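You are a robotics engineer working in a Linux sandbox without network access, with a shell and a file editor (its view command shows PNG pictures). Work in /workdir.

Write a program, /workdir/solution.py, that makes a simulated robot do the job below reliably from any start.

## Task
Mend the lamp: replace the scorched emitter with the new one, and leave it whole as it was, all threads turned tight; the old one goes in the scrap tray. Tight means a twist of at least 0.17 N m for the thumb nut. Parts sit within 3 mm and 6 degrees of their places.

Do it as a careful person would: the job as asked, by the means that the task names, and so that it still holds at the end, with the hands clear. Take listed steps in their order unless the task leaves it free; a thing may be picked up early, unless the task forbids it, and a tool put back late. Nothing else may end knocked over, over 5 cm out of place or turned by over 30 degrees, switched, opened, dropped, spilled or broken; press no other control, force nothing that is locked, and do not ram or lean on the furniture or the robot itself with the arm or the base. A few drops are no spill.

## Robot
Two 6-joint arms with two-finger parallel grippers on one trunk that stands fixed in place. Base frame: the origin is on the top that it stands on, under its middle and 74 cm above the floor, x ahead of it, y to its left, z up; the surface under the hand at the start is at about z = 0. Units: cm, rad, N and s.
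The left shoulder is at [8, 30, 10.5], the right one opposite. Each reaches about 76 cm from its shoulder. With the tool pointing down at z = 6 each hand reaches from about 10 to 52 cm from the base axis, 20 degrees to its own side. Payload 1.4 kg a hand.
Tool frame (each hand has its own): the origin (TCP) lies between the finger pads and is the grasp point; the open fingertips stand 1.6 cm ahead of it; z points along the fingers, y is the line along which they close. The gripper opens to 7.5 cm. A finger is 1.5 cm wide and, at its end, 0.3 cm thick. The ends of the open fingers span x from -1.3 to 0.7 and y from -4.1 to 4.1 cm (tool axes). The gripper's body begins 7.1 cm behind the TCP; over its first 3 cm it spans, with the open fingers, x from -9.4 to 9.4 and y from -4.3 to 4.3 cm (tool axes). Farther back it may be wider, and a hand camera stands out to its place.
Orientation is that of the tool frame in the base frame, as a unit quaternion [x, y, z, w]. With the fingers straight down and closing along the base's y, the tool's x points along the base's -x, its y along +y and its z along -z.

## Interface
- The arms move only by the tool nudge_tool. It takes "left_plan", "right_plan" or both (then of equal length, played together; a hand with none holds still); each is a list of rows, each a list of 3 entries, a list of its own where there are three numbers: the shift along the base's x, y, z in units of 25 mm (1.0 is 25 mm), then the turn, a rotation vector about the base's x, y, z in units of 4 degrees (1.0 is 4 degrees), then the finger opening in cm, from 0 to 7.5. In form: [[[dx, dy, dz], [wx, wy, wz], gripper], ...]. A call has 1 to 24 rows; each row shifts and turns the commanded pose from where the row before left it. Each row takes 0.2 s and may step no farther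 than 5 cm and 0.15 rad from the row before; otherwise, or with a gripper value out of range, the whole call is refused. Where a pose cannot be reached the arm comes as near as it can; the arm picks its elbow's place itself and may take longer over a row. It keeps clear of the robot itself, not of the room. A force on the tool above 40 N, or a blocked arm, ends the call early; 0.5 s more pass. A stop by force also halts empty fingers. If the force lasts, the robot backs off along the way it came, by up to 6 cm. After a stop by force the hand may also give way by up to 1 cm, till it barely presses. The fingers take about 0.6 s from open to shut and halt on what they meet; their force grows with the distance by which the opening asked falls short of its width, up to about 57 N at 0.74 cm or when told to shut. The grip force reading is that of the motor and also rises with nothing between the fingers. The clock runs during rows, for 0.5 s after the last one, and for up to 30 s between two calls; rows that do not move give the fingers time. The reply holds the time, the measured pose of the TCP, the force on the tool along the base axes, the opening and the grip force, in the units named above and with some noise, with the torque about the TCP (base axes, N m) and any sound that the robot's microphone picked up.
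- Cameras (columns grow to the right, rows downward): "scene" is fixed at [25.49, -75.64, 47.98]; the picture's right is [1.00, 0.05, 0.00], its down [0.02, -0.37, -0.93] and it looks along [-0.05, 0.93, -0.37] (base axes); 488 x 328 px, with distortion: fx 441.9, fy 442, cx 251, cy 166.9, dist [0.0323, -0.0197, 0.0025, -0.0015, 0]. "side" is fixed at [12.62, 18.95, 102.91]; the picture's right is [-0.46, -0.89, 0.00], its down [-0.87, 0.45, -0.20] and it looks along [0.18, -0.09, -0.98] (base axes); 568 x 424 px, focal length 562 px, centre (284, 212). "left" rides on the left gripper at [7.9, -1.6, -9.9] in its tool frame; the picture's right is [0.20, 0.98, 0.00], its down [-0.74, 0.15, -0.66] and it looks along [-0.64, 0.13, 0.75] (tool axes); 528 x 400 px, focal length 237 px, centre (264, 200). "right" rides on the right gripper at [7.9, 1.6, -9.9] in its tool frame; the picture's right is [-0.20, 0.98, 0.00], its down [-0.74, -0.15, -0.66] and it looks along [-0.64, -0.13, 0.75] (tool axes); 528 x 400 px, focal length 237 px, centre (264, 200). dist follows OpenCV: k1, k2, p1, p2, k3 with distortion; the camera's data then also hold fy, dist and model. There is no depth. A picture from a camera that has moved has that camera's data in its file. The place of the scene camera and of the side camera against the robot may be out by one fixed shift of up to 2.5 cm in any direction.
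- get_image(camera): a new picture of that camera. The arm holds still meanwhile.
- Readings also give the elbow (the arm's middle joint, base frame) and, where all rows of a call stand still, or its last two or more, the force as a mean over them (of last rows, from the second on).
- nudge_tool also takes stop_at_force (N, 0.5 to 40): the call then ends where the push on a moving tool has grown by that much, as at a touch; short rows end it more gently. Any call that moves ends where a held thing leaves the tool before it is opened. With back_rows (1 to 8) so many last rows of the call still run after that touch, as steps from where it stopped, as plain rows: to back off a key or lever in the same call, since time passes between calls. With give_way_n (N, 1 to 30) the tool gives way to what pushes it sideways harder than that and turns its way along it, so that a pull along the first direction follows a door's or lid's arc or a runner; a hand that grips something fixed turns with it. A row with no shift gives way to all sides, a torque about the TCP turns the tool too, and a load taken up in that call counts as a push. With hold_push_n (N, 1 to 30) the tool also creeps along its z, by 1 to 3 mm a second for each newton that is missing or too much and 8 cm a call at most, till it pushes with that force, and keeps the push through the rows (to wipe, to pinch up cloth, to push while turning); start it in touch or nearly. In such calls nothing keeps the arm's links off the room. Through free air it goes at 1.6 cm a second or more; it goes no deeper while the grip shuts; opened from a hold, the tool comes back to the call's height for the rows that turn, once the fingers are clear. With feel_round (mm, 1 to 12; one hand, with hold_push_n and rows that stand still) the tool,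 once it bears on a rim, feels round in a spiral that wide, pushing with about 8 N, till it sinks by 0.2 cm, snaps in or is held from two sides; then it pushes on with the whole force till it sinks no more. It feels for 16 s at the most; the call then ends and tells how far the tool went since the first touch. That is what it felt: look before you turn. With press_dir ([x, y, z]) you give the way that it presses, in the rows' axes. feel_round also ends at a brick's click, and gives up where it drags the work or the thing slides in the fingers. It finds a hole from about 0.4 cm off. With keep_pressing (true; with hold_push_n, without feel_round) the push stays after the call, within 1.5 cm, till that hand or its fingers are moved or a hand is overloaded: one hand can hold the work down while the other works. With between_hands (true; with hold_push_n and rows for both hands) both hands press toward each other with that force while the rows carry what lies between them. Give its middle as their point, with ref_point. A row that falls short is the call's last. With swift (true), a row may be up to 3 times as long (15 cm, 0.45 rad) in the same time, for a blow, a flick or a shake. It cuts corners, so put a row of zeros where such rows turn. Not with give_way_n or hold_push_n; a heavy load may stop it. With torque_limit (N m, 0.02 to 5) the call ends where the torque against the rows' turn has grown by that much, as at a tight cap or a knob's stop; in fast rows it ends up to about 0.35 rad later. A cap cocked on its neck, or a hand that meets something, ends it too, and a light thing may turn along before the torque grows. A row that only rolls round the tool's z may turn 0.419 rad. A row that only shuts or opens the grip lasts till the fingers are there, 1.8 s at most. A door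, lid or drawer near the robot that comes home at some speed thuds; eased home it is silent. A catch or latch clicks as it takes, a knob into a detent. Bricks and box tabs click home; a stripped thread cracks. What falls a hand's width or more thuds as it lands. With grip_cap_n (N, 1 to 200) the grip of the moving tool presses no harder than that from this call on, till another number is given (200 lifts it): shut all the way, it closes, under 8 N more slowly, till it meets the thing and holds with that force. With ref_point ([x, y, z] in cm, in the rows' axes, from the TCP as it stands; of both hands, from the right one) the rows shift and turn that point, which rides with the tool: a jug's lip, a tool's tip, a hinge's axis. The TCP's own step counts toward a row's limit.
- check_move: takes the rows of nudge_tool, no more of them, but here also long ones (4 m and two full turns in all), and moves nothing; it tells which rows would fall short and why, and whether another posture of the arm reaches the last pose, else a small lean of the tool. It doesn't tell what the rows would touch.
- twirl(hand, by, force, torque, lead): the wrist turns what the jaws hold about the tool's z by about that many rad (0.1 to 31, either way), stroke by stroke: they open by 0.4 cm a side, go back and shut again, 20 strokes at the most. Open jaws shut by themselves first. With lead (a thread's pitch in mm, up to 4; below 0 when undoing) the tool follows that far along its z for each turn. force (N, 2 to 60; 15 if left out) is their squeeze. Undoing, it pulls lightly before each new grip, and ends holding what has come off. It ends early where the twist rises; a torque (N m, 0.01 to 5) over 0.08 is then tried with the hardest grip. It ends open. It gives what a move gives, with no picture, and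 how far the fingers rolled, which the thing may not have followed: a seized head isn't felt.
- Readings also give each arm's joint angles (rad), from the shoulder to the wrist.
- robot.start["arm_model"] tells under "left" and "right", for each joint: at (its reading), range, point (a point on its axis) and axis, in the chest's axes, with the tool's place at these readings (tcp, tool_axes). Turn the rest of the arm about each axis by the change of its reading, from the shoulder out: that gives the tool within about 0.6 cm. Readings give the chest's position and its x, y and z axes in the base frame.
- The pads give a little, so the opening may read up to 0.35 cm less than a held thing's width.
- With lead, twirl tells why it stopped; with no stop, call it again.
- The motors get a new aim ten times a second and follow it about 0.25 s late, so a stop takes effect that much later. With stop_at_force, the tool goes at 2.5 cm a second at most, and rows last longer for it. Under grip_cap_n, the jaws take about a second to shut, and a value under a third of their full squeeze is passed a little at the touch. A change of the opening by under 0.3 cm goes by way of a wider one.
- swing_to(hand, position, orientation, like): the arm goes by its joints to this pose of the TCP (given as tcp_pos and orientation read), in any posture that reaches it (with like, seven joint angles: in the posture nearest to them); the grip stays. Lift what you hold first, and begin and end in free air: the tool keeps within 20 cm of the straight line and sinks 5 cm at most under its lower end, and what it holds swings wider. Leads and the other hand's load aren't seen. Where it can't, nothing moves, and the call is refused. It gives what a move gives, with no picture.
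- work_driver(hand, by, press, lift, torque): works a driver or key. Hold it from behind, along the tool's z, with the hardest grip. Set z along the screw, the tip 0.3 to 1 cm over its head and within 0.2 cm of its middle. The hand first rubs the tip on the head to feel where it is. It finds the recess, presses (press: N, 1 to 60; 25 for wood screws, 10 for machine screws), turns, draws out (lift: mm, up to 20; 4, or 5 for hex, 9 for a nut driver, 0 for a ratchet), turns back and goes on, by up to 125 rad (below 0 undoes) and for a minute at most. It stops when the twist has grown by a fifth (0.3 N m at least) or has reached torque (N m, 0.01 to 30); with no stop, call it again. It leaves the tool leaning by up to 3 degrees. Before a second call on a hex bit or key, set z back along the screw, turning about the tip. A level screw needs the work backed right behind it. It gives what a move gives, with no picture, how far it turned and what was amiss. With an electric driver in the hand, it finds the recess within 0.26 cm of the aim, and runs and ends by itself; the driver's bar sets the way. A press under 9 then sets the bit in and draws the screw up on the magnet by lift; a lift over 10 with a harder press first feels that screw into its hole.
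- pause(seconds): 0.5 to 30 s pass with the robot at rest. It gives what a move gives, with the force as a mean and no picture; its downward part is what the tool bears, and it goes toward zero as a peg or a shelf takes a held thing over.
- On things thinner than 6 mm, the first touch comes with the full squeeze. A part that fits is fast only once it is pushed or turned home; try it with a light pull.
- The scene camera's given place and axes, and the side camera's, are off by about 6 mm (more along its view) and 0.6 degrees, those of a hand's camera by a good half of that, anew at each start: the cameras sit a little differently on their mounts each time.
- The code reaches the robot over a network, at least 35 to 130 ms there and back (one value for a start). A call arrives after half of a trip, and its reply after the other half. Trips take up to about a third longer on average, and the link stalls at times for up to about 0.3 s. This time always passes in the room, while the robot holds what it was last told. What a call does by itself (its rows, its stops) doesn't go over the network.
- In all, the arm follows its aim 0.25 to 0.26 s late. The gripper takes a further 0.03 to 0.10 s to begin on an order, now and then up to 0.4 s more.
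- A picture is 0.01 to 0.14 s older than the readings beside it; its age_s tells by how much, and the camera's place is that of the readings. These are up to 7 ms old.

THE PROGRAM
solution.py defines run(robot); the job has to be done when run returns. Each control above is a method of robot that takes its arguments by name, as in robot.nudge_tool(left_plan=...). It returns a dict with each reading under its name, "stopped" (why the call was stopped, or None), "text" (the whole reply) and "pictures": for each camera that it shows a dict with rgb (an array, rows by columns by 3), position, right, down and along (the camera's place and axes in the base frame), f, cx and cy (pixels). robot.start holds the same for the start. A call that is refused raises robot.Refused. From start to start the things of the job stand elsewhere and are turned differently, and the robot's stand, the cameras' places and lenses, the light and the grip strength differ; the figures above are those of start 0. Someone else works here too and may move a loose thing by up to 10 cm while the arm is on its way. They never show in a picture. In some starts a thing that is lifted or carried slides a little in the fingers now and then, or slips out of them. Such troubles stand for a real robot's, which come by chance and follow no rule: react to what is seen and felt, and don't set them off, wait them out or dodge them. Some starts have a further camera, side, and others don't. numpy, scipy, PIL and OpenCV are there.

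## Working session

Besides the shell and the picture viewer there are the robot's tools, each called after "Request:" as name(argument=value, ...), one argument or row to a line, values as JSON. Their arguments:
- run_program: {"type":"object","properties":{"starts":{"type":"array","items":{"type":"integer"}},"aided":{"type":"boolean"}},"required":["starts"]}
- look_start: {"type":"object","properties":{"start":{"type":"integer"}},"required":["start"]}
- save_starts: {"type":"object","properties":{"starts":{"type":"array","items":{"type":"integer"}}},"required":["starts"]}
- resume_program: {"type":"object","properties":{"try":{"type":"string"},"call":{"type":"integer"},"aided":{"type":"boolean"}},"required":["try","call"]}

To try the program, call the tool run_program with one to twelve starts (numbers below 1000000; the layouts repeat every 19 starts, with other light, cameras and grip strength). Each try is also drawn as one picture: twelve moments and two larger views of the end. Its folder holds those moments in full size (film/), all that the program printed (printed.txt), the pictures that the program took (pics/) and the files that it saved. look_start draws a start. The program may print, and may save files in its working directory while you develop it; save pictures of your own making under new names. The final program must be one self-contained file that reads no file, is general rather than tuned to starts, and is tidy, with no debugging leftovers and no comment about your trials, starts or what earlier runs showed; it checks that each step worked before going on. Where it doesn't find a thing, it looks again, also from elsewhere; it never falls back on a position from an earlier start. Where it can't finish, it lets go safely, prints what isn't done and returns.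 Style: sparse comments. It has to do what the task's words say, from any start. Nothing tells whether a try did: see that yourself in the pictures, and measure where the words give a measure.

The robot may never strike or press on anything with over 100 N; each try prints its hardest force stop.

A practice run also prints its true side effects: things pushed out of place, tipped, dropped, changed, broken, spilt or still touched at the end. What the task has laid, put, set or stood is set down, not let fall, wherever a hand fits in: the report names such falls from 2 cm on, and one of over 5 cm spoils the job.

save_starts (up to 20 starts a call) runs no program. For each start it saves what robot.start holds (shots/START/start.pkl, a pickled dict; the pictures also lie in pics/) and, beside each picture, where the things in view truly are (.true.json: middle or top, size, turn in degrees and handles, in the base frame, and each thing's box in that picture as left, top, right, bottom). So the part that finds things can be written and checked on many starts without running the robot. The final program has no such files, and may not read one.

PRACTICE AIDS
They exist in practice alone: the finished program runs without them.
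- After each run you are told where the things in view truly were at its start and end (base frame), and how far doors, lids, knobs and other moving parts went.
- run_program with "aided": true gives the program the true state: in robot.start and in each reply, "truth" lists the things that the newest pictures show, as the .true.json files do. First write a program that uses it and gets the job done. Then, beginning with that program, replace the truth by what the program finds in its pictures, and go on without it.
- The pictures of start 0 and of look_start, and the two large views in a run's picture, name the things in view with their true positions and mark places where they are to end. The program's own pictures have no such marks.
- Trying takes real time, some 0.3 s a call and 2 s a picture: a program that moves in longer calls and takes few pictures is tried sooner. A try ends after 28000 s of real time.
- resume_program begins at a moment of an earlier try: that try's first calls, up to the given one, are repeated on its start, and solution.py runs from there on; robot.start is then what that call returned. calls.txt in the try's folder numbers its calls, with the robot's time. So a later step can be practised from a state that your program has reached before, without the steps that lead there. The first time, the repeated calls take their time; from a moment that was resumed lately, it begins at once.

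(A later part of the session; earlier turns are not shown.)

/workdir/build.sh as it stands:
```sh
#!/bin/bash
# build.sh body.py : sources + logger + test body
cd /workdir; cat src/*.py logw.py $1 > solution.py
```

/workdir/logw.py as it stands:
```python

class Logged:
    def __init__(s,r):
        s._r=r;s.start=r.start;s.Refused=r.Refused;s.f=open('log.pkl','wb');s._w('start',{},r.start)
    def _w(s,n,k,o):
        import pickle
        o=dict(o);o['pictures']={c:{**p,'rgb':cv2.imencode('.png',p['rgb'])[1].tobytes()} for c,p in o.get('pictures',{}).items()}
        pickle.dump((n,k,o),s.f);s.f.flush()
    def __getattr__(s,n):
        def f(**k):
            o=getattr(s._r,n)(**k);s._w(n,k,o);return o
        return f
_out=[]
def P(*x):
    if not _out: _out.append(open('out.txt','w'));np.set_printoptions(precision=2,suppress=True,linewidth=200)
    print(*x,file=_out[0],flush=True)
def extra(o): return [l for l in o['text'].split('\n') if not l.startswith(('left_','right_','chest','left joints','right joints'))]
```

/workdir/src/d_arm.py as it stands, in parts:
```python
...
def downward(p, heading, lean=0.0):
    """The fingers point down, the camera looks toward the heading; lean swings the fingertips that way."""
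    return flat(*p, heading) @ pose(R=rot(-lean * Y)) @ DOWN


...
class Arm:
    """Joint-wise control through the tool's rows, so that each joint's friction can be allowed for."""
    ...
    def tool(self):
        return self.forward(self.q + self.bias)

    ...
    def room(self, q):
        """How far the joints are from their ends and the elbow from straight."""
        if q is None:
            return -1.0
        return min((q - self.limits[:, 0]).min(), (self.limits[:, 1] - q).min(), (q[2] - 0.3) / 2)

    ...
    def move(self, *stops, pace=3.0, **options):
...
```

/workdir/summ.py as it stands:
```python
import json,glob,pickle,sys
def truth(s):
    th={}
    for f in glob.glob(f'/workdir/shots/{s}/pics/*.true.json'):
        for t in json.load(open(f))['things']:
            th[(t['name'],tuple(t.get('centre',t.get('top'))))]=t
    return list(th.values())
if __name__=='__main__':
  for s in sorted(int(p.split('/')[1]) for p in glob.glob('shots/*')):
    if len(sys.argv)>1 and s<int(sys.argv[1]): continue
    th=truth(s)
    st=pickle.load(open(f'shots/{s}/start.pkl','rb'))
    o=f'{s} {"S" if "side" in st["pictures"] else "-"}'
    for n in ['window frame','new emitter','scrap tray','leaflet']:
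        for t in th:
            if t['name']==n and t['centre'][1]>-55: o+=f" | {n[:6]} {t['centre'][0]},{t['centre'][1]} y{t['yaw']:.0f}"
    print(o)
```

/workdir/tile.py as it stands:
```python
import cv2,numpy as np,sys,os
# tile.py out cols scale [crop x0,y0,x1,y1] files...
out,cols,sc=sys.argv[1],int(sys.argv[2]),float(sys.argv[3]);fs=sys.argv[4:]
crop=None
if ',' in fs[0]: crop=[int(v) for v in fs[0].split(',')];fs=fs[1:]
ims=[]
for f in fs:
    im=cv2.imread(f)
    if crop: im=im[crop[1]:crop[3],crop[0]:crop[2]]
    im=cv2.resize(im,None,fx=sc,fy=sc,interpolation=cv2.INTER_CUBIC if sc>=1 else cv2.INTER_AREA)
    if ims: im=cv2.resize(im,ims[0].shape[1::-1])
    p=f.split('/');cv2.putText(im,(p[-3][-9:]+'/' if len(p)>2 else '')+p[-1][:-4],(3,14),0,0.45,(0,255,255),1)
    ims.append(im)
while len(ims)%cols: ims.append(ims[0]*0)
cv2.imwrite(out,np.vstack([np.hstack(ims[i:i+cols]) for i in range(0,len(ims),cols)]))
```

View /workdir/start0/pics/000_side.png

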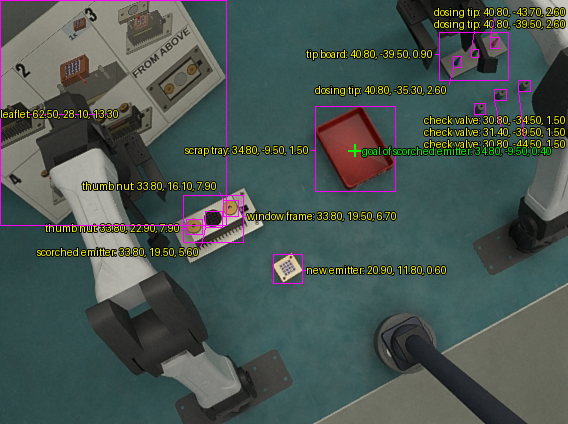

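View /workdir/start0/pics/000_scene.png

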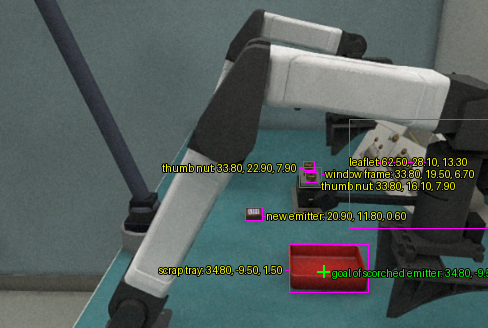

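```bash
cd /workdir && python3 summ.py | cut -c1-170; python3 tile.py pics/o.png 4 0.7 shots/{0,1,2,16}/pics/000_left.png shots/{0,1,2,16}/pics/000_right.png shots/{100,101,104,109}/pics/000_left.png shots/{100,101,104,109}/pics/000_right.png; cat runs/021_start106/printed.txt | tail -30 | cut -c1-400; ls runs/018_start102 runs/018_start102/pics
```

```text
0 S | window 33.8,19.5 y-90 | new em 20.9,11.8 y94 | scrap  34.8,-9.5 y-90 | leafle 62.5,28.1 y-74
1 S | window 33.8,-10.5 y-90 | new em 34.2,-22.4 y10 | scrap  33.6,-35.7 y-64 | leafle 55.6,-2.7 y-73
2 S | window 28.8,-5.5 y-90 | new em 29.1,5.1 y160 | scrap  35.4,-24.6 y-7 | leafle 54.6,6.9 y-79
3 S | window 28.8,-5.5 y-90 | new em 13.8,-13.4 y50 | scrap  36.3,-19.2 y24 | leafle 59.7,-5.3 y-94
4 S | window 33.8,19.5 y-90 | new em 24.4,18.5 y164 | scrap  34.8,-9.5 y-90 | leafle 55.3,33.4 y-99
5 S | window 28.8,-5.5 y-90 | new em 18.1,-2.8 y142 | scrap  32.8,-22.8 y-99 | leafle 57.0,-7.2 y-77
6 S | window 33.8,19.5 y-90 | new em 20.3,7.8 y89 | scrap  34.8,-9.5 y-90 | leafle 62.1,6.9 y-74
7 S | window 28.8,-5.5 y-90 | new em 20.3,-13.7 y155 | scrap  30.9,-28.0 y-153 | leafle 59.7,-13.1 y-91
8 S | window 33.8,19.5 y-90 | new em 18.5,13.6 y22 | scrap  34.8,-9.5 y-90 | leafle 55.9,22.2 y-84
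9 S | window 28.8,-5.5 y-90 | new em 40.6,-4.9 y-85 | scrap  24.3,-24.6 y-6 | leafle 58.0,-11.1 y-85
10 S | window 28.8,-5.5 y-90 | new em 18.1,-0.6 y56 | scrap  23.1,-20.2 y-175 | leafle 58.1,4.6 y-95
11 S | window 33.8,19.5 y-90 | new em 39.0,28.8 y58 | scrap  34.8,-9.5 y-90 | leafle 64.6,17.8 y-82
12 S | window 28.8,-5.5 y-90 | new em 20.5,9.3 y152 | scrap  29.8,-34.5 y-90 | leafle 51.9,-3.0 y-88
13 S | window 33.8,19.5 y-90 | new em 39.5,4.0 y105 | scrap  34.8,-9.5 y-90 | leafle 55.8,28.7 y-89
14 S | window 33.8,19.5 y-90 | new em 21.7,15.6 y-114 | scrap  31.7,-7.3 y-170 | leafle 54.5,18.2 y-93
15 S | window 33.8,-10.5 y-90 | new em 21.4,-9.8 y-14 | scrap  26.6,-25.8 y173 | leafle 53.1,-2.2 y-80
16 S | window 28.8,-5.5 y-90 | new em 35.4,-3.4 y-17 | scrap  34.5,-24.7 y-162 | leafle 58.6,-0.4 y-103
17 S | window 33.8,19.5 y-90 | new em 42.2,15.2 y-5 | scrap  34.8,-9.5 y-90 | leafle 63.5,27.6 y-96
18 S | window 28.8,-5.5 y-90 | new em 23.4,-16.1 y137 | scrap  35.7,-22.6 y-14 | leafle 54.3,-0.8 y-88
100 S | window 28.8,-5.5 y-90 | new em 18.1,-2.8 y142 | scrap  32.8,-22.8 y-99 | leafle 57.0,-7.2 y-77
101 S | window 33.8,19.5 y-90 | new em 20.3,7.8 y89 | scrap  34.8,-9.5 y-90 | leafle 62.1,6.9 y-74
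102 S | window 28.8,-5.5 y-90 | new em 20.3,-13.7 y155 | scrap  30.9,-28.0 y-153 | leafle 59.7,-13.1 y-91
103 S | window 33.8,19.5 y-90 | new em 18.5,13.6 y22 | scrap  34.8,-9.5 y-90 | leafle 55.9,22.2 y-84
104 S | window 28.8,-5.5 y-90 | new em 40.6,-4.9 y-85 | scrap  24.3,-24.6 y-6 | leafle 58.0,-11.1 y-85
105 S | window 28.8,-5.5 y-90 | new em 18.1,-0.6 y56 | scrap  23.1,-20.2 y-175 | leafle 58.1,4.6 y-95
106 S | window 33.8,19.5 y-90 | new em 39.0,28.8 y58 | scrap  34.8,-9.5 y-90 | leafle 64.6,17.8 y-82
107 S | window 28.8,-5.5 y-90 | new em 20.5,9.3 y152 | scrap  29.8,-34.5 y-90 | leafle 51.9,-3.0 y-88
108 S | window 33.8,19.5 y-90 | new em 39.5,4.0 y105 | scrap  34.8,-9.5 y-90 | leafle 55.8,28.7 y-89
109 S | window 33.8,19.5 y-90 | new em 21.7,15.6 y-114 | scrap  31.7,-7.3 y-170 | leafle 54.5,18.2 y-93
110 S | window 33.8,-10.5 y-90 | new em 21.4,-9.8 y-14 | scrap  26.6,-25.8 y173 | leafle 53.1,-2.2 y-80
111 S | window 28.8,-5.5 y-90 | new em 35.4,-3.4 y-17 | scrap  34.5,-24.7 y-162 | leafle 58.6,-0.4 y-103
112 S | window 33.8,19.5 y-90 | new em 42.2,15.2 y-5 | scrap  34.8,-9.5 y-90 | leafle 63.5,27.6 y-96
113 S | window 28.8,-5.5 y-90 | new em 23.4,-16.1 y137 | scrap  35.7,-22.6 y-14 | leafle 54.3,-0.8 y-88
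114 S | window 33.8,19.5 y-90 | new em 20.9,11.8 y94 | scrap  34.8,-9.5 y-90 | leafle 62.5,28.1 y-74
115 S | window 33.8,-10.5 y-90 | new em 34.2,-22.4 y10 | scrap  33.6,-35.7 y-64 | leafle 55.6,-2.7 y-73
116 S | window 28.8,-5.5 y-90 | new em 29.1,5.1 y160 | scrap  35.4,-24.6 y-7 | leafle 54.6,6.9 y-79
117 S | window 28.8,-5.5 y-90 | new em 13.8,-13.4 y50 | scrap  36.3,-19.2 y24 | leafle 59.7,-5.3 y-94
118 S | window 33.8,19.5 y-90 | new em 24.4,18.5 y164 | scrap  34.8,-9.5 y-90 | leafle 55.3,33.4 y-99
119 S | window 28.8,-5.5 y-90 | new em 18.1,-2.8 y142 | scrap  32.8,-22.8 y-99 | leafle 57.0,-7.2 y-77
runs/018_start102:
calls.txt
film
film.png
log.pkl
out.txt
pics
printed.txt
solution.py

runs/018_start102/pics:
000_left.json
000_left.png
000_right.json
000_right.png
000_scene.json
000_scene.png
000_side.json
000_side.png
002_right.json
002_right.png
004_right.json
004_right.png
007_right.json
007_right.png
009_right.json
009_right.png
011_right.json
011_right.png
014_right.json
014_right.png
016_right.json
016_right.png
018_right.json
018_right.png
```

View /workdir/pics/o.png

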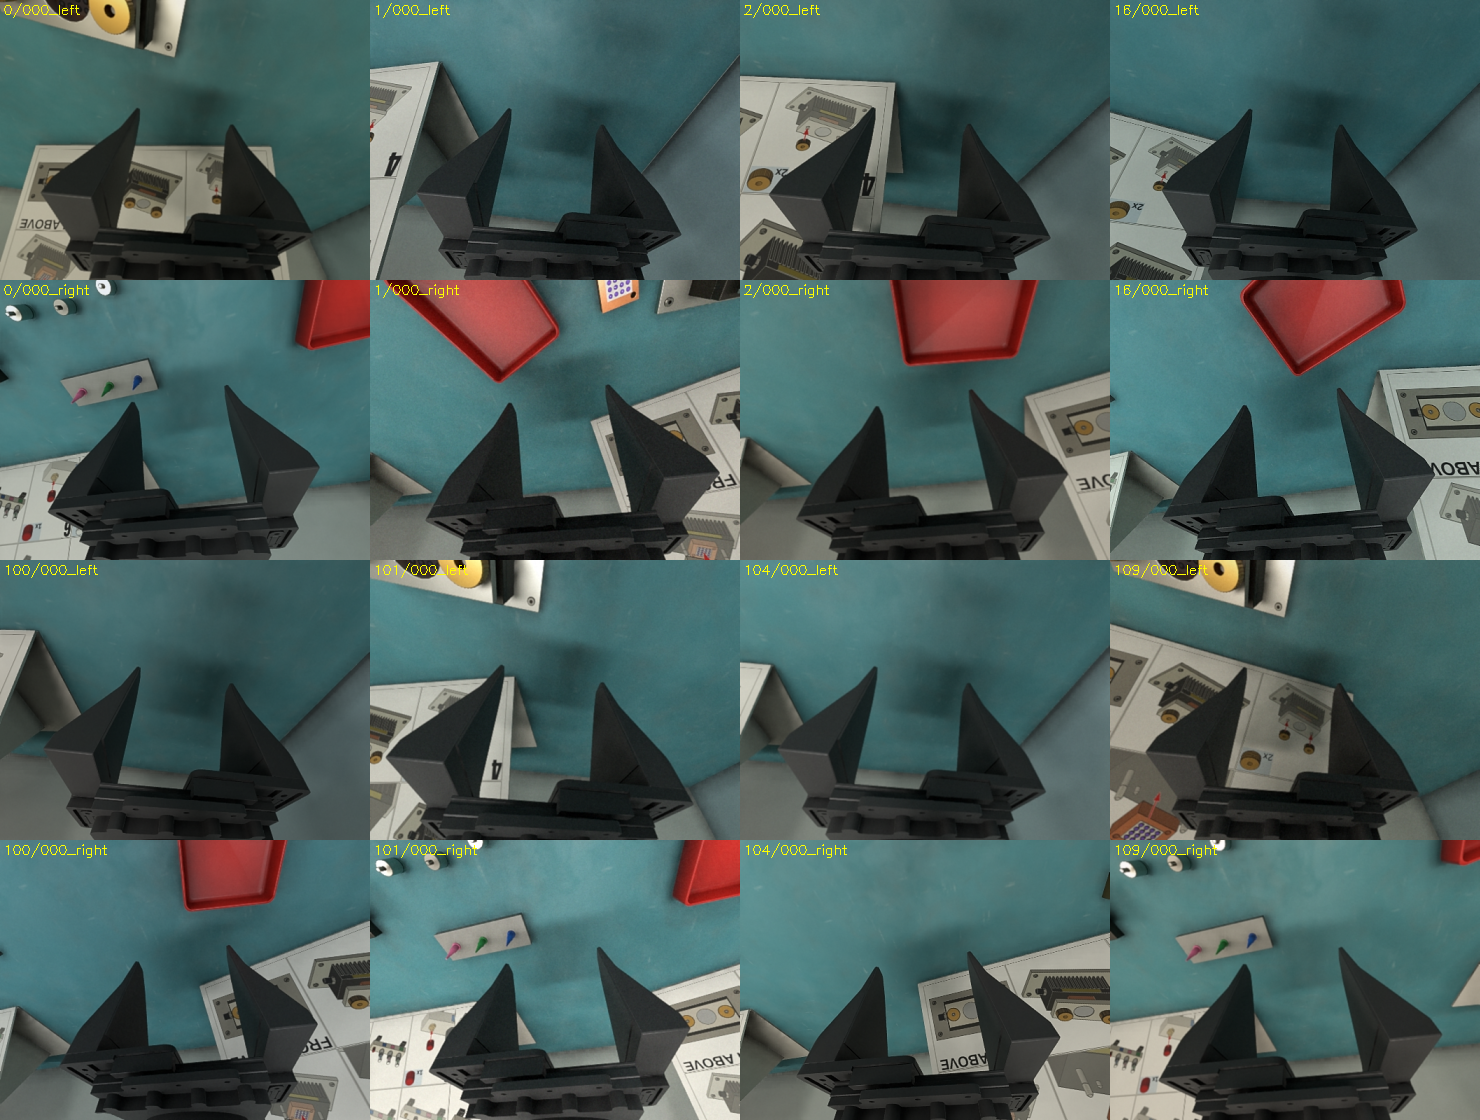

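```bash
cd /workdir && sed -n '/^def run/,$p' runs/018_start102/solution.py; cat runs/018_start102/printed.txt | cut -c1-600 | tail; cat runs/018_start102/calls.txt | cut -c1-120; python3 tile.py pics/o.png 4 0.75 runs/018_start102/pics/0{02,04,07,09,11,14,16,18}_right.png runs/018_start103/pics/0{02,04,07,09,11,14,16,18}_*.png
```

```text
def run(robot):
    robot=Logged(robot)
    c=[t['centre'] for t in robot.start['truth'] if t['name']=='window frame'][0]
    a=Arm(robot,'left' if c[1]>0 else 'right');n=a.name
    a.mount=find_mount([(Picture(robot.start['pictures'][n]),a.gap)],a.mount,a.side).T
    W=flat(*c[:2]);M=BODY.plus(FRAME,flat(0,0,6.2)).plus(NUT,flat(0,3.4,7.2)).plus(NUT,flat(0,-3.4,7.2));y=3.4*a.side;b=a.bearing(c)
    a.opening=3.6
    a.move(downward((*(a.foot+(26,0)),14),0),downward((c[0],c[1]+y,13),b))
    W,f=see(shot(a),M,W,(1,.1),reach=30)
    a.move(W@downward((0,y,11),b));W=servo(a,M,W,downward((0,y,11),b),.1);z=9.15
    a.move(W@downward((0,y,z),b),pace=1);W=servo(a,M,W,downward((0,y,z),b),.1)
    a.fingers(1.7);h=b;q0=a.q.copy();sg=np.sign(a.axes[5,2])
    def go(d):
        nonlocal h
        h+=d;q=a.solve(W@downward((0,y,z),h),a.q);a.send([q,q,q]);lag=(a.q[5]-q[5])*sg
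        P(f'{h-b:.3f} at {(a.q[5]-q0[5])*sg:.3f} lag {lag:.3f}',a.reply[n+'_torque'],a.reply[n+'_force'],[(t['centre'][2],t['yaw'],t['tilt']) for t in a.reply['truth'] if t['name'] in('thumb nut','window frame')],extra(a.reply)[1:])
    for k in range(8): go(.02)
    for k in range(5): go(.1)
    for k in range(55):
        go(-.04)
        if abs(a.reply[n+'_torque'][2])>1.5: break
1 3.5 s nudge_tool
2 3.5 s get_image
3 4.9 s nudge_tool
4 5.1 s get_image
5 6.4 s nudge_tool
6 6.5 s get_image
7 8.1 s nudge_tool
8 8.2 s get_image
9 9.6 s nudge_tool
10 9.7 s get_image
11 11.1 s nudge_tool
12 11.1 s get_image
13 12.5 s nudge_tool
14 12.6 s get_image
15 13.9 s nudge_tool
16 14.1 s get_image
17 15.2 s nudge_tool
18 16.4 s nudge_tool
19 17.6 s nudge_tool
20 18.8 s nudge_tool
21 20.0 s nudge_tool
22 21.2 s nudge_tool
23 22.4 s nudge_tool
24 23.6 s nudge_tool
25 24.8 s nudge_tool
26 26.1 s nudge_tool
27 27.2 s nudge_tool
28 28.4 s nudge_tool
29 29.6 s nudge_tool
30 30.9 s nudge_tool
31 32.0 s nudge_tool
32 33.2 s nudge_tool
33 34.4 s nudge_tool
34 35.7 s nudge_tool
35 36.9 s nudge_tool
36 38.1 s nudge_tool
37 39.3 s nudge_tool
38 40.5 s nudge_tool
39 41.7 s nudge_tool
40 42.9 s nudge_tool
41 44.1 s nudge_tool
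42 45.3 s nudge_tool
43 46.5 s nudge_tool
44 47.7 s nudge_tool
45 48.9 s nudge_tool
46 50.1 s nudge_tool
47 51.4 s nudge_tool
48 52.6 s nudge_tool
49 53.8 s nudge_tool
50 55.0 s nudge_tool
51 56.2 s nudge_tool
52 57.4 s nudge_tool
53 58.6 s nudge_tool
54 59.8 s nudge_tool
55 61.0 s nudge_tool
56 62.2 s nudge_tool
57 63.4 s nudge_tool
58 64.6 s nudge_tool
59 65.8 s nudge_tool
60 67.0 s nudge_tool
61 68.2 s nudge_tool
62 69.4 s nudge_tool
63 70.6 s nudge_tool
64 71.8 s nudge_tool
65 73.0 s nudge_tool
66 74.2 s nudge_tool
67 75.5 s nudge_tool
68 76.7 s nudge_tool
69 77.8 s nudge_tool
70 79.0 s nudge_tool
71 80.3 s nudge_tool
72 81.5 s nudge_tool
73 82.7 s nudge_tool
74 83.9 s nudge_tool
75 85.1 s nudge_tool
76 86.3 s nudge_tool
77 87.5 s nudge_tool
78 88.7 s nudge_tool
79 89.9 s nudge_tool
80 91.1 s nudge_tool
81 92.3 s nudge_tool
82 93.5 s nudge_tool
83 94.7 s nudge_tool
84 95.9 s nudge_tool
85 97.1 s nudge_tool[ WARN:0@0.154] global loadsave.cpp:275 findDecoder imread_('runs/018_start103/pics/014_*.png'): can't open/read file: check file path/integrity
Traceback (most recent call last):
  File "/workdir/tile.py", line 10, in <module>
    im=cv2.resize(im,None,fx=sc,fy=sc,interpolation=cv2.INTER_CUBIC if sc>=1 else cv2.INTER_AREA)
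cv2.error: OpenCV(4.12.0) /io/opencv/modules/imgproc/src/resize.cpp:4208: error: (-215:Assertion failed) !ssize.empty() in function 'resize'
```

View /workdir/pics/o.png

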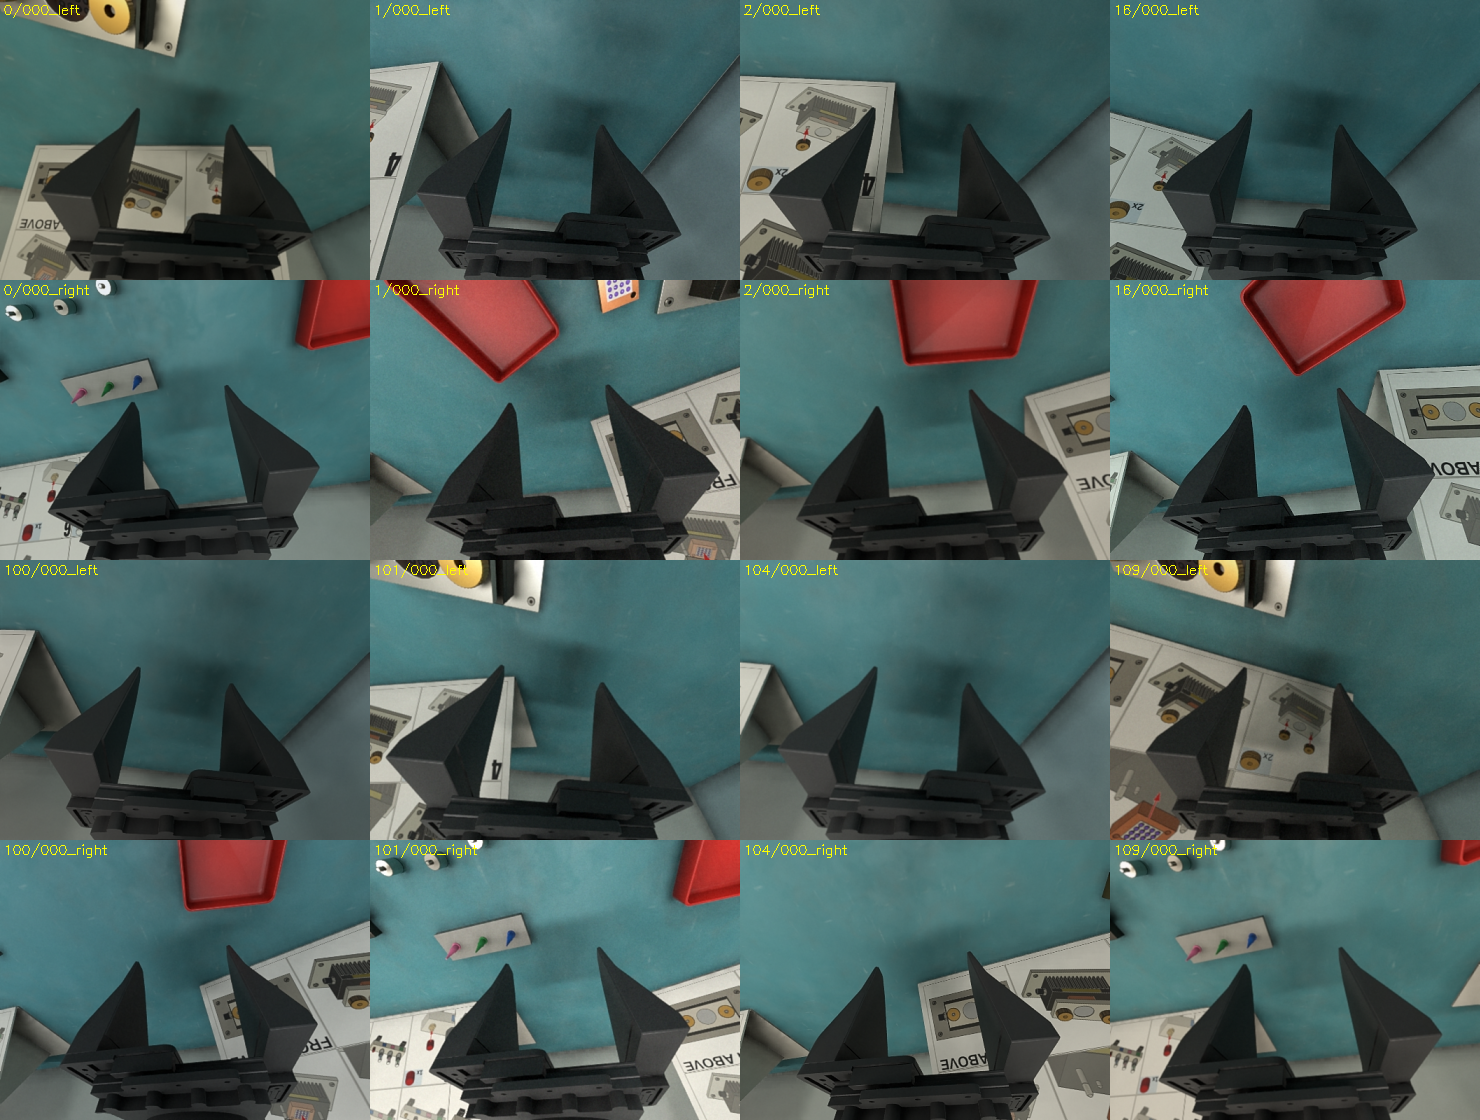

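```bash
cd /workdir && cat > body.py <<'EOF'
def run(robot):
    robot=Logged(robot)
    for n in ('left','right'):
        a=Arm(robot,n)
        def view(b,r,z,lean):
            b=-a.side*b;return downward((*(a.foot+r*np.array([np.cos(b),np.sin(b)])),z),b,lean)
        a.opening=0.5
        a.move(view(0,27,14,0.1))
        for b in (0.0,0.55,1.05):
            a.move(view(b,24,19,.35));robot.get_image(camera=n);P(n,b,a.q,a.room(a.q),a.tool()[:3,3],extra(a.reply))
        a.move(view(0.7,22,16,0));robot.get_image(camera=n);P(n,b,a.q,a.room(a.q),a.tool()[:3,3],extra(a.reply))
        a.move(view(-.45,22,15,0));P(n,a.q,a.room(a.q),a.tool()[:3,3],extra(a.reply))
EOF
./build.sh body.py
```

```text
(no output)
```

Request:
run_program(
  starts=[100,102,104,107,108,109,110,111,112,115,116,117],
)

```text
start 100: the program ran to its end; ended at 24 s after 20 calls; force stops 0; side effects: none; picture: runs/022_start100/film.png
truly, at the start (base frame, cm): new emitter middle [18.1, -2.8, 0.6], turned 142.0 degrees; window frame middle [28.8, -5.5, 6.7], turned -90.0 degrees; thumb nut middle [28.8, -2.1, 7.9], turned -90.0 degrees; thumb nut middle [28.8, -8.9, 7.9], turned -90.0 degrees; scorched emitter middle [28.8, -5.5, 5.6], turned -90.0 degrees; lamp scrap top [32.8, -22.8, 0.4], turned -99.0 degrees; scrap tray middle [32.8, -22.8, 1.5], turned -99.0 degrees; leaflet middle [57.0, -7.2, 13.3], turned -77.0 degrees; dosing tip middle [35.8, -60.3, 2.6], turned -90.0 degrees; check valve middle [25.8, -59.5, 1.5], turned -90.0 degrees; dosing tip middle [35.8, -64.5, 2.6], turned -90.0 degrees; tip board middle [35.8, -64.5, 0.9], turned -90.0 degrees; check valve middle [26.4, -64.5, 1.5], turned -90.0 degrees; check valve middle [25.8, -69.5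, 1.5], turned -90.0 degrees
truly, at the end (base frame, cm): new emitter middle [18.1, -2.8, 0.6], turned 142.0 degrees; window frame middle [28.8, -5.5, 6.7], turned -90.0 degrees; thumb nut middle [28.8, -2.1, 7.9], turned -90.0 degrees; thumb nut middle [28.8, -8.9, 7.9], turned -90.0 degrees; scorched emitter middle [28.8, -5.5, 5.6], turned -90.0 degrees; lamp scrap top [32.8, -22.8, 0.4], turned -99.0 degrees; scrap tray middle [32.8, -22.8, 1.5], turned -99.0 degrees; check valve middle [25.8, -59.5, 1.5], turned -90.0 degrees; dosing tip middle [35.8, -60.3, 2.6], turned -90.0 degrees; check valve middle [26.4, -64.5, 1.5], turned -90.0 degrees; dosing tip middle [35.8, -64.5, 2.6], turned -90.0 degrees; tip board middle [35.8, -64.5, 0.9], turned -90.0 degrees; check valve middle [25.8, -69.5, 1.5], turned -90.0 degrees; dosing tip middle [35.8, -68.7, 2.6], turned -90.0 degrees

start 102: the program ran to its end; ended at 24 s after 20 calls; force stops 0; side effects: none; picture: runs/022_start102/film.png
truly, at the start (base frame, cm): new emitter middle [20.3, -13.7, 0.6], turned 155.0 degrees; window frame middle [28.8, -5.5, 6.7], turned -90.0 degrees; thumb nut middle [28.8, -2.1, 7.9], turned -90.0 degrees; thumb nut middle [28.8, -8.9, 7.9], turned -90.0 degrees; scorched emitter middle [28.8, -5.5, 5.6], turned -90.0 degrees; lamp scrap top [30.9, -28.0, 0.4], turned -153.0 degrees; scrap tray middle [30.9, -28.0, 1.5], turned -153.0 degrees; leaflet middle [59.7, -13.1, 13.3], turned -91.0 degrees; dosing tip middle [35.8, -60.3, 2.6], turned -90.0 degrees; check valve middle [25.8, -59.5, 1.5], turned -90.0 degrees; dosing tip middle [35.8, -64.5, 2.6], turned -90.0 degrees; tip board middle [35.8, -64.5, 0.9], turned -90.0 degrees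; check valve middle [26.4, -64.5, 1.5], turned -90.0 degrees
truly, at the end (base frame, cm): new emitter middle [20.3, -13.7, 0.6], turned 155.0 degrees; window frame middle [28.8, -5.5, 6.7], turned -90.0 degrees; thumb nut middle [28.8, -2.1, 7.9], turned -90.0 degrees; thumb nut middle [28.8, -8.9, 7.9], turned -90.0 degrees; scorched emitter middle [28.8, -5.5, 5.6], turned -90.0 degrees; lamp scrap top [30.9, -28.0, 0.4], turned -153.0 degrees; scrap tray middle [30.9, -28.0, 1.5], turned -153.0 degrees; check valve middle [25.8, -59.5, 1.5], turned -90.0 degrees; dosing tip middle [35.8, -60.3, 2.6], turned -90.0 degrees; check valve middle [26.4, -64.5, 1.5], turned -90.0 degrees; dosing tip middle [35.8, -64.5, 2.6], turned -90.0 degrees; tip board middle [35.8, -64.5, 0.9], turned -90.0 degrees; check valve middle [25.8, -69.5, 1.5], turned -90.0 degrees; dosing tip middle [35.8, -68.7, 2.6], turned -90.0 degrees; leaflet middle [59.7, -13.1, 13.3], turned -91.0 degrees

start 104: the program ran to its end; ended at 24 s after 20 calls; force stops 0; side effects: none; picture: runs/022_start104/film.png
truly, at the start (base frame, cm): new emitter middle [40.6, -4.9, 0.6], turned -85.0 degrees; window frame middle [28.8, -5.5, 6.7], turned -90.0 degrees; thumb nut middle [28.8, -2.1, 7.9], turned -90.0 degrees; thumb nut middle [28.8, -8.9, 7.9], turned -90.0 degrees; scorched emitter middle [28.8, -5.5, 5.6], turned -90.0 degrees; lamp scrap top [24.3, -24.6, 0.4], turned -6.0 degrees; scrap tray middle [24.3, -24.6, 1.5], turned -6.0 degrees; leaflet middle [58.0, -11.1, 13.3], turned -85.0 degrees; tip board middle [35.8, -64.5, 0.9], turned -90.0 degrees
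truly, at the end (base frame, cm): new emitter middle [40.6, -4.9, 0.6], turned -85.0 degrees; window frame middle [28.8, -5.5, 6.7], turned -90.0 degrees; thumb nut middle [28.8, -2.1, 7.9], turned -90.0 degrees; thumb nut middle [28.8, -8.9, 7.9], turned -90.0 degrees; scorched emitter middle [28.8, -5.5, 5.6], turned -90.0 degrees; lamp scrap top [24.3, -24.6, 0.4], turned -6.0 degrees; scrap tray middle [24.3, -24.6, 1.5], turned -6.0 degrees; check valve middle [25.8, -59.5, 1.5], turned -90.0 degrees; dosing tip middle [35.8, -60.3, 2.6], turned -90.0 degrees; check valve middle [26.4, -64.5, 1.5], turned -90.0 degrees; dosing tip middle [35.8, -64.5, 2.6], turned -90.0 degrees; tip board middle [35.8, -64.5, 0.9], turned -90.0 degrees; check valve middle [25.8, -69.5, 1.5], turned -90.0 degrees; dosing tip middle [35.8, -68.7, 2.6], turned -90.0 degrees; leaflet middle [58.0, -11.1, 13.3], turned -85.0 degrees

start 107: the program ran to its end; ended at 24 s after 20 calls; force stops 0; side effects: none; picture: runs/022_start107/film.png
truly, at the start (base frame, cm): new emitter middle [20.5, 9.3, 0.6], turned 152.0 degrees; window frame middle [28.8, -5.5, 6.7], turned -90.0 degrees; thumb nut middle [28.8, -2.1, 7.9], turned -90.0 degrees; thumb nut middle [28.8, -8.9, 7.9], turned -90.0 degrees; scorched emitter middle [28.8, -5.5, 5.6], turned -90.0 degrees; lamp scrap top [29.8, -34.5, 0.4], turned -90.0 degrees; scrap tray middle [29.8, -34.5, 1.5], turned -90.0 degrees; leaflet middle [51.9, -3.0, 13.3], turned -88.0 degrees; dosing tip middle [35.8, -60.3, 2.6], turned -90.0 degrees; check valve middle [25.8, -59.5, 1.5], turned -90.0 degrees; dosing tip middle [35.8, -64.5, 2.6], turned -90.0 degrees; tip board middle [35.8, -64.5, 0.9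], turned -90.0 degrees; check valve middle [26.4, -64.5, 1.5], turned -90.0 degrees; dosing tip middle [35.8, -68.7, 2.6], turned -90.0 degrees
truly, at the end (base frame, cm): new emitter middle [20.5, 9.3, 0.6], turned 152.0 degrees; window frame middle [28.8, -5.5, 6.7], turned -90.0 degrees; thumb nut middle [28.8, -2.1, 7.9], turned -90.0 degrees; thumb nut middle [28.8, -8.9, 7.9], turned -90.0 degrees; scorched emitter middle [28.8, -5.5, 5.6], turned -90.0 degrees; lamp scrap top [29.8, -34.5, 0.4], turned -90.0 degrees; scrap tray middle [29.8, -34.5, 1.5], turned -90.0 degrees; check valve middle [25.8, -59.5, 1.5], turned -90.0 degrees; dosing tip middle [35.8, -60.3, 2.6], turned -90.0 degrees; check valve middle [26.4, -64.5, 1.5], turned -90.0 degrees; dosing tip middle [35.8, -64.5, 2.6], turned -90.0 degrees; tip board middle [35.8, -64.5, 0.9], turned -90.0 degrees; check valve middle [25.8, -69.5, 1.5], turned -90.0 degrees; dosing tip middle [35.8, -68.7, 2.6], turned -90.0 degrees

start 108: the program ran to its end; ended at 23 s after 20 calls; force stops 0; side effects: none; picture: runs/022_start108/film.png
truly, at the start (base frame, cm): new emitter middle [39.5, 4.0, 0.6], turned 105.0 degrees; window frame middle [33.8, 19.5, 6.7], turned -90.0 degrees; thumb nut middle [33.8, 22.9, 7.9], turned -90.0 degrees; thumb nut middle [33.8, 16.1, 7.9], turned -90.0 degrees; scorched emitter middle [33.8, 19.5, 5.6], turned -90.0 degrees; lamp scrap top [34.8, -9.5, 0.4], turned -90.0 degrees; dosing tip middle [40.8, -35.3, 2.6], turned -90.0 degrees; dosing tip middle [40.8, -39.5, 2.6], turned -90.0 degrees; check valve middle [30.8, -34.5, 1.5], turned -90.0 degrees; leaflet middle [55.8, 28.7, 13.3], turned -89.0 degrees; tip board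 middle [40.8, -39.5, 0.9], turned -90.0 degrees; check valve middle [31.4, -39.5, 1.5], turned -90.0 degrees; dosing tip middle [40.8, -43.7, 2.6], turned -90.0 degrees; check valve middle [30.8, -44.5, 1.5], turned -90.0 degrees; scrap tray middle [34.8, -9.5, 1.5], turned -90.0 degrees; leaflet middle [62.7, -62.5, 13.3], turned -90.0 degrees
truly, at the end (base frame, cm): new emitter middle [39.5, 4.0, 0.6], turned 105.0 degrees; window frame middle [33.8, 19.5, 6.7], turned -90.0 degrees; thumb nut middle [33.8, 22.9, 7.9], turned -90.0 degrees; thumb nut middle [33.8, 16.1, 7.9], turned -90.0 degrees; scorched emitter middle [33.8, 19.5, 5.6], turned -90.0 degrees; lamp scrap top [34.8, -9.5, 0.4], turned -90.0 degrees; check valve middle [31.4, -39.5, 1.5], turned -90.0 degrees; check valve middle [30.8, -34.5, 1.5], turned -90.0 degrees; check valve middle [30.8, -44.5, 1.5], turned -90.0 degrees; dosing tip middle [40.8, -39.5, 2.6], turned -90.0 degrees; dosing tip middle [40.8, -35.3, 2.6], turned -90.0 degrees; dosing tip middle [40.8, -43.7, 2.6], turned -90.0 degrees; tip board middle [40.8, -39.5, 0.9], turned -90.0 degrees; leaflet middle [55.8, 28.7, 13.3], turned -89.0 degrees; scrap tray middle [34.8, -9.5, 1.5], turned -90.0 degrees; leaflet middle [62.7, -62.5, 13.3], turned -90.0 degrees

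start 109: the program ran to its end; ended at 23 s after 20 calls; force stops 0; side effects: none; picture: runs/022_start109/film.png
truly, at the start (base frame, cm): new emitter middle [21.7, 15.6, 0.6], turned -114.0 degrees; window frame middle [33.8, 19.5, 6.7], turned -90.0 degrees; thumb nut middle [33.8, 22.9, 7.9], turned -90.0 degrees; thumb nut middle [33.8, 16.1, 7.9], turned -90.0 degrees; scorched emitter middle [33.8, 19.5, 5.6], turned -90.0 degrees; lamp scrap top [31.7, -7.3, 0.4], turned -170.0 degrees; dosing tip middle [40.8, -35.3, 2.6], turned -90.0 degrees; dosing tip middle [40.8, -39.5, 2.6], turned -90.0 degrees; check valve middle [30.8, -34.5, 1.5], turned -90.0 degrees; tip board middle [40.8, -39.5, 0.9], turned -90.0 degrees; check valve middle [31.4, -39.5, 1.5], turned -90.0 degrees; dosing tip middle [40.8, -43.7, 2.6], turned -90.0 degrees; leaflet middle [54.5, 18.2, 13.3], turned -93.0 degrees; check valve middle [30.8, -44.5, 1.5], turned -90.0 degrees; scrap tray middle [31.7, -7.3, 1.5], turned -170.0 degrees; leaflet middle [62.7, -62.5, 13.3], turned -90.0 degrees
truly, at the end (base frame, cm): new emitter middle [21.7, 15.6, 0.6], turned -114.0 degrees; window frame middle [33.8, 19.5, 6.7], turned -90.0 degrees; thumb nut middle [33.8, 22.9, 7.9], turned -90.0 degrees; thumb nut middle [33.8, 16.1, 7.9], turned -90.0 degrees; scorched emitter middle [33.8, 19.5, 5.6], turned -90.0 degrees; lamp scrap top [31.7, -7.3, 0.4], turned -170.0 degrees; check valve middle [31.4, -39.5, 1.5], turned -90.0 degrees; check valve middle [30.8, -34.5, 1.5], turned -90.0 degrees; check valve middle [30.8, -44.5, 1.5], turned -90.0 degrees; dosing tip middle [40.8, -39.5, 2.6], turned -90.0 degrees; dosing tip middle [40.8, -35.3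, 2.6], turned -90.0 degrees; dosing tip middle [40.8, -43.7, 2.6], turned -90.0 degrees; tip board middle [40.8, -39.5, 0.9], turned -90.0 degrees; scrap tray middle [31.7, -7.3, 1.5], turned -170.0 degrees; leaflet middle [54.5, 18.2, 13.3], turned -93.0 degrees; leaflet middle [62.7, -62.5, 13.3], turned -90.0 degrees

start 110: the program ran to its end; ended at 23 s after 20 calls; force stops 0; side effects: none; picture: runs/022_start110/film.png
truly, at the start (base frame, cm): new emitter middle [21.4, -9.8, 0.6], turned -14.0 degrees; window frame middle [33.8, -10.5, 6.7], turned -90.0 degrees; thumb nut middle [33.8, -7.1, 7.9], turned -90.0 degrees; thumb nut middle [33.8, -13.9, 7.9], turned -90.0 degrees; scorched emitter middle [33.8, -10.5, 5.6], turned -90.0 degrees; lamp scrap top [26.6, -25.8, 0.4], turned 173.0 degrees; scrap tray middle [26.6, -25.8, 1.5], turned 173.0 degrees; leaflet middle [53.1, -2.2, 13.3], turned -80.0 degrees
truly, at the end (base frame, cm): new emitter middle [21.4, -9.8, 0.6], turned -14.0 degrees; window frame middle [33.8, -10.5, 6.7], turned -90.0 degrees; thumb nut middle [33.8, -7.1, 7.9], turned -90.0 degrees; thumb nut middle [33.8, -13.9, 7.9], turned -90.0 degrees; scorched emitter middle [33.8, -10.5, 5.6], turned -90.0 degrees; lamp scrap top [26.6, -25.8, 0.4], turned 173.0 degrees; scrap tray middle [26.6, -25.8, 1.5], turned 173.0 degrees; check valve middle [30.8, -64.5, 1.5], turned -90.0 degrees; dosing tip middle [40.8, -65.3, 2.6], turned -90.0 degrees; check valve middle [31.4, -69.5, 1.5], turned -90.0 degrees; dosing tip middle [40.8, -69.5, 2.6], turned -90.0 degrees; tip board middle [40.8, -69.5, 0.9], turned -90.0 degrees; check valve middle [30.8, -74.5, 1.5], turned -90.0 degrees; dosing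 tip middle [40.8, -73.7, 2.6], turned -90.0 degrees

start 111: the program ran to its end; ended at 23 s after 20 calls; force stops 0; side effects: none; picture: runs/022_start111/film.png
truly, at the start (base frame, cm): new emitter middle [35.4, -3.4, 0.6], turned -17.0 degrees; window frame middle [28.8, -5.5, 6.7], turned -90.0 degrees; thumb nut middle [28.8, -2.1, 7.9], turned -90.0 degrees; thumb nut middle [28.8, -8.9, 7.9], turned -90.0 degrees; scorched emitter middle [28.8, -5.5, 5.6], turned -90.0 degrees; lamp scrap top [34.5, -24.7, 0.4], turned -162.0 degrees; scrap tray middle [34.5, -24.7, 1.5], turned -162.0 degrees; leaflet middle [58.6, -0.4, 13.3], turned -103.0 degrees; check valve middle [25.8, -59.5, 1.5], turned -90.0 degrees; tip board middle [35.8, -64.5, 0.9], turned -90.0 degrees; check valve middle [26.4, -64.5, 1.5], turned -90.0 degrees; check valve middle [25.8, -69.5, 1.5], turned -90.0 degrees
truly, at the end (base frame, cm): new emitter middle [35.4, -3.4, 0.6], turned -17.0 degrees; window frame middle [28.8, -5.5, 6.7], turned -90.0 degrees; thumb nut middle [28.8, -2.1, 7.9], turned -90.0 degrees; thumb nut middle [28.8, -8.9, 7.9], turned -90.0 degrees; scorched emitter middle [28.8, -5.5, 5.6], turned -90.0 degrees; lamp scrap top [34.5, -24.7, 0.4], turned -162.0 degrees; scrap tray middle [34.5, -24.7, 1.5], turned -162.0 degrees; check valve middle [25.8, -59.5, 1.5], turned -90.0 degrees; check valve middle [26.4, -64.5, 1.5], turned -90.0 degrees; dosing tip middle [35.8, -64.5, 2.6], turned -90.0 degrees; tip board middle [35.8, -64.5, 0.9], turned -90.0 degrees; check valve middle [25.8, -69.5, 1.5], turned -90.0 degrees; dosing tip middle [35.8, -68.7, 2.6], turned -90.0 degrees

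start 112: the program ran to its end; ended at 24 s after 20 calls; force stops 0; side effects: none; picture: runs/022_start112/film.png
truly, at the start (base frame, cm): new emitter middle [42.2, 15.2, 0.6], turned -5.0 degrees; window frame middle [33.8, 19.5, 6.7], turned -90.0 degrees; thumb nut middle [33.8, 22.9, 7.9], turned -90.0 degrees; thumb nut middle [33.8, 16.1, 7.9], turned -90.0 degrees; scorched emitter middle [33.8, 19.5, 5.6], turned -90.0 degrees; lamp scrap top [34.8, -9.5, 0.4], turned -90.0 degrees; dosing tip middle [40.8, -35.3, 2.6], turned -90.0 degrees; dosing tip middle [40.8, -39.5, 2.6], turned -90.0 degrees; check valve middle [30.8, -34.5, 1.5], turned -90.0 degrees; tip board middle [40.8, -39.5, 0.9], turned -90.0 degrees; check valve middle [31.4, -39.5, 1.5], turned -90.0 degrees; dosing tip middle [40.8, -43.7, 2.6], turned -90.0 degrees; check valve middle [30.8, -44.5, 1.5], turned -90.0 degrees; leaflet middle [63.5, 27.6, 13.3], turned -96.0 degrees; scrap tray middle [34.8, -9.5, 1.5], turned -90.0 degrees; leaflet middle [62.7, -62.5, 13.3], turned -90.0 degrees
truly, at the end (base frame, cm): new emitter middle [42.2, 15.2, 0.6], turned -5.0 degrees; window frame middle [33.8, 19.5, 6.7], turned -90.0 degrees; thumb nut middle [33.8, 22.9, 7.9], turned -90.0 degrees; thumb nut middle [33.8, 16.1, 7.9], turned -90.0 degrees; scorched emitter middle [33.8, 19.5, 5.6], turned -90.0 degrees; lamp scrap top [34.8, -9.5, 0.4], turned -90.0 degrees; check valve middle [31.4, -39.5, 1.5], turned -90.0 degrees; check valve middle [30.8, -34.5, 1.5], turned -90.0 degrees; check valve middle [30.8, -44.5, 1.5], turned -90.0 degrees; dosing tip middle [40.8, -39.5, 2.6], turned -90.0 degrees; dosing tip middle [40.8, -35.3, 2.6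], turned -90.0 degrees; dosing tip middle [40.8, -43.7, 2.6], turned -90.0 degrees; tip board middle [40.8, -39.5, 0.9], turned -90.0 degrees; scrap tray middle [34.8, -9.5, 1.5], turned -90.0 degrees; leaflet middle [63.5, 27.6, 13.3], turned -96.0 degrees; leaflet middle [62.7, -62.5, 13.3], turned -90.0 degrees

start 115: the program ran to its end; ended at 23 s after 20 calls; force stops 0; side effects: none; picture: runs/022_start115/film.png
truly, at the start (base frame, cm): new emitter middle [34.2, -22.4, 0.6], turned 10.0 degrees; window frame middle [33.8, -10.5, 6.7], turned -90.0 degrees; thumb nut middle [33.8, -7.1, 7.9], turned -90.0 degrees; thumb nut middle [33.8, -13.9, 7.9], turned -90.0 degrees; scorched emitter middle [33.8, -10.5, 5.6], turned -90.0 degrees; lamp scrap top [33.6, -35.7, 0.4], turned -64.0 degrees; scrap tray middle [33.6, -35.7, 1.5], turned -64.0 degrees; leaflet middle [55.6, -2.7, 13.3], turned -73.0 degrees; check valve middle [31.4, -69.5, 1.5], turned -90.0 degrees
truly, at the end (base frame, cm): new emitter middle [34.2, -22.4, 0.6], turned 10.0 degrees; window frame middle [33.8, -10.5, 6.7], turned -90.0 degrees; thumb nut middle [33.8, -7.1, 7.9], turned -90.0 degrees; thumb nut middle [33.8, -13.9, 7.9], turned -90.0 degrees; scorched emitter middle [33.8, -10.5, 5.6], turned -90.0 degrees; lamp scrap top [33.6, -35.7, 0.4], turned -64.0 degrees; scrap tray middle [33.6, -35.7, 1.5], turned -64.0 degrees; check valve middle [30.8, -64.5, 1.5], turned -90.0 degrees; dosing tip middle [40.8, -65.3, 2.6], turned -90.0 degrees; check valve middle [31.4, -69.5, 1.5], turned -90.0 degrees; dosing tip middle [40.8, -69.5, 2.6], turned -90.0 degrees; tip board middle [40.8, -69.5, 0.9], turned -90.0 degrees; check valve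 middle [30.8, -74.5, 1.5], turned -90.0 degrees; dosing tip middle [40.8, -73.7, 2.6], turned -90.0 degrees

start 116: the program ran to its end; ended at 24 s after 20 calls; force stops 0; side effects: none; picture: runs/022_start116/film.png
truly, at the start (base frame, cm): new emitter middle [29.1, 5.1, 0.6], turned 160.0 degrees; window frame middle [28.8, -5.5, 6.7], turned -90.0 degrees; thumb nut middle [28.8, -2.1, 7.9], turned -90.0 degrees; thumb nut middle [28.8, -8.9, 7.9], turned -90.0 degrees; scorched emitter middle [28.8, -5.5, 5.6], turned -90.0 degrees; lamp scrap top [35.4, -24.6, 0.4], turned -7.0 degrees; scrap tray middle [35.4, -24.6, 1.5], turned -7.0 degrees; leaflet middle [54.6, 6.9, 13.3], turned -79.0 degrees; dosing tip middle [35.8, -60.3, 2.6], turned -90.0 degrees; tip board middle [35.8, -64.5, 0.9], turned -90.0 degrees; check valve middle [25.8, -69.5, 1.5], turned -90.0 degrees
truly, at the end (base frame, cm): new emitter middle [29.1, 5.1, 0.6], turned 160.0 degrees; window frame middle [28.8, -5.5, 6.7], turned -90.0 degrees; thumb nut middle [28.8, -2.1, 7.9], turned -90.0 degrees; thumb nut middle [28.8, -8.9, 7.9], turned -90.0 degrees; scorched emitter middle [28.8, -5.5, 5.6], turned -90.0 degrees; lamp scrap top [35.4, -24.6, 0.4], turned -7.0 degrees; scrap tray middle [35.4, -24.6, 1.5], turned -7.0 degrees; check valve middle [25.8, -59.5, 1.5], turned -90.0 degrees; dosing tip middle [35.8, -60.3, 2.6], turned -90.0 degrees; check valve middle [26.4, -64.5, 1.5], turned -90.0 degrees; dosing tip middle [35.8, -64.5, 2.6], turned -90.0 degrees; tip board middle [35.8, -64.5, 0.9], turned -90.0 degrees; check valve middle [25.8, -69.5, 1.5], turned -90.0 degrees; dosing tip middle [35.8, -68.7, 2.6], turned -90.0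 degrees; leaflet middle [54.6, 6.9, 13.3], turned -79.0 degrees

start 117: the program ran to its end; ended at 24 s after 20 calls; force stops 0; side effects: none; picture: runs/022_start117/film.png
truly, at the start (base frame, cm): new emitter middle [13.8, -13.4, 0.6], turned 50.0 degrees; window frame middle [28.8, -5.5, 6.7], turned -90.0 degrees; thumb nut middle [28.8, -2.1, 7.9], turned -90.0 degrees; thumb nut middle [28.8, -8.9, 7.9], turned -90.0 degrees; scorched emitter middle [28.8, -5.5, 5.6], turned -90.0 degrees; lamp scrap top [36.3, -19.2, 0.4], turned 24.0 degrees; scrap tray middle [36.3, -19.2, 1.5], turned 24.0 degrees; leaflet middle [59.7, -5.3, 13.3], turned -94.0 degrees; dosing tip middle [35.8, -60.3, 2.6], turned -90.0 degrees; check valve middle [25.8, -59.5, 1.5], turned -90.0 degrees; dosing tip middle [35.8, -64.5, 2.6], turned -90.0 degrees; tip board middle [35.8, -64.5, 0.9], turned -90.0 degrees; check valve middle [26.4, -64.5, 1.5], turned -90.0 degrees; dosing tip middle [35.8, -68.7, 2.6], turned -90.0 degrees; check valve middle [25.8, -69.5, 1.5], turned -90.0 degrees
truly, at the end (base frame, cm): new emitter middle [13.8, -13.4, 0.6], turned 50.0 degrees; window frame middle [28.8, -5.5, 6.7], turned -90.0 degrees; thumb nut middle [28.8, -2.1, 7.9], turned -90.0 degrees; thumb nut middle [28.8, -8.9, 7.9], turned -90.0 degrees; scorched emitter middle [28.8, -5.5, 5.6], turned -90.0 degrees; check valve middle [25.8, -59.5, 1.5], turned -90.0 degrees; dosing tip middle [35.8, -60.3, 2.6], turned -90.0 degrees; scrap tray middle [36.3, -19.2, 1.5], turned 24.0 degrees; check valve middle [26.4, -64.5, 1.5], turned -90.0 degrees; dosing tip middle [35.8, -64.5, 2.6], turned -90.0 degrees; tip board middle [35.8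, -64.5, 0.9], turned -90.0 degrees; check valve middle [25.8, -69.5, 1.5], turned -90.0 degrees; dosing tip middle [35.8, -68.7, 2.6], turned -90.0 degrees
```

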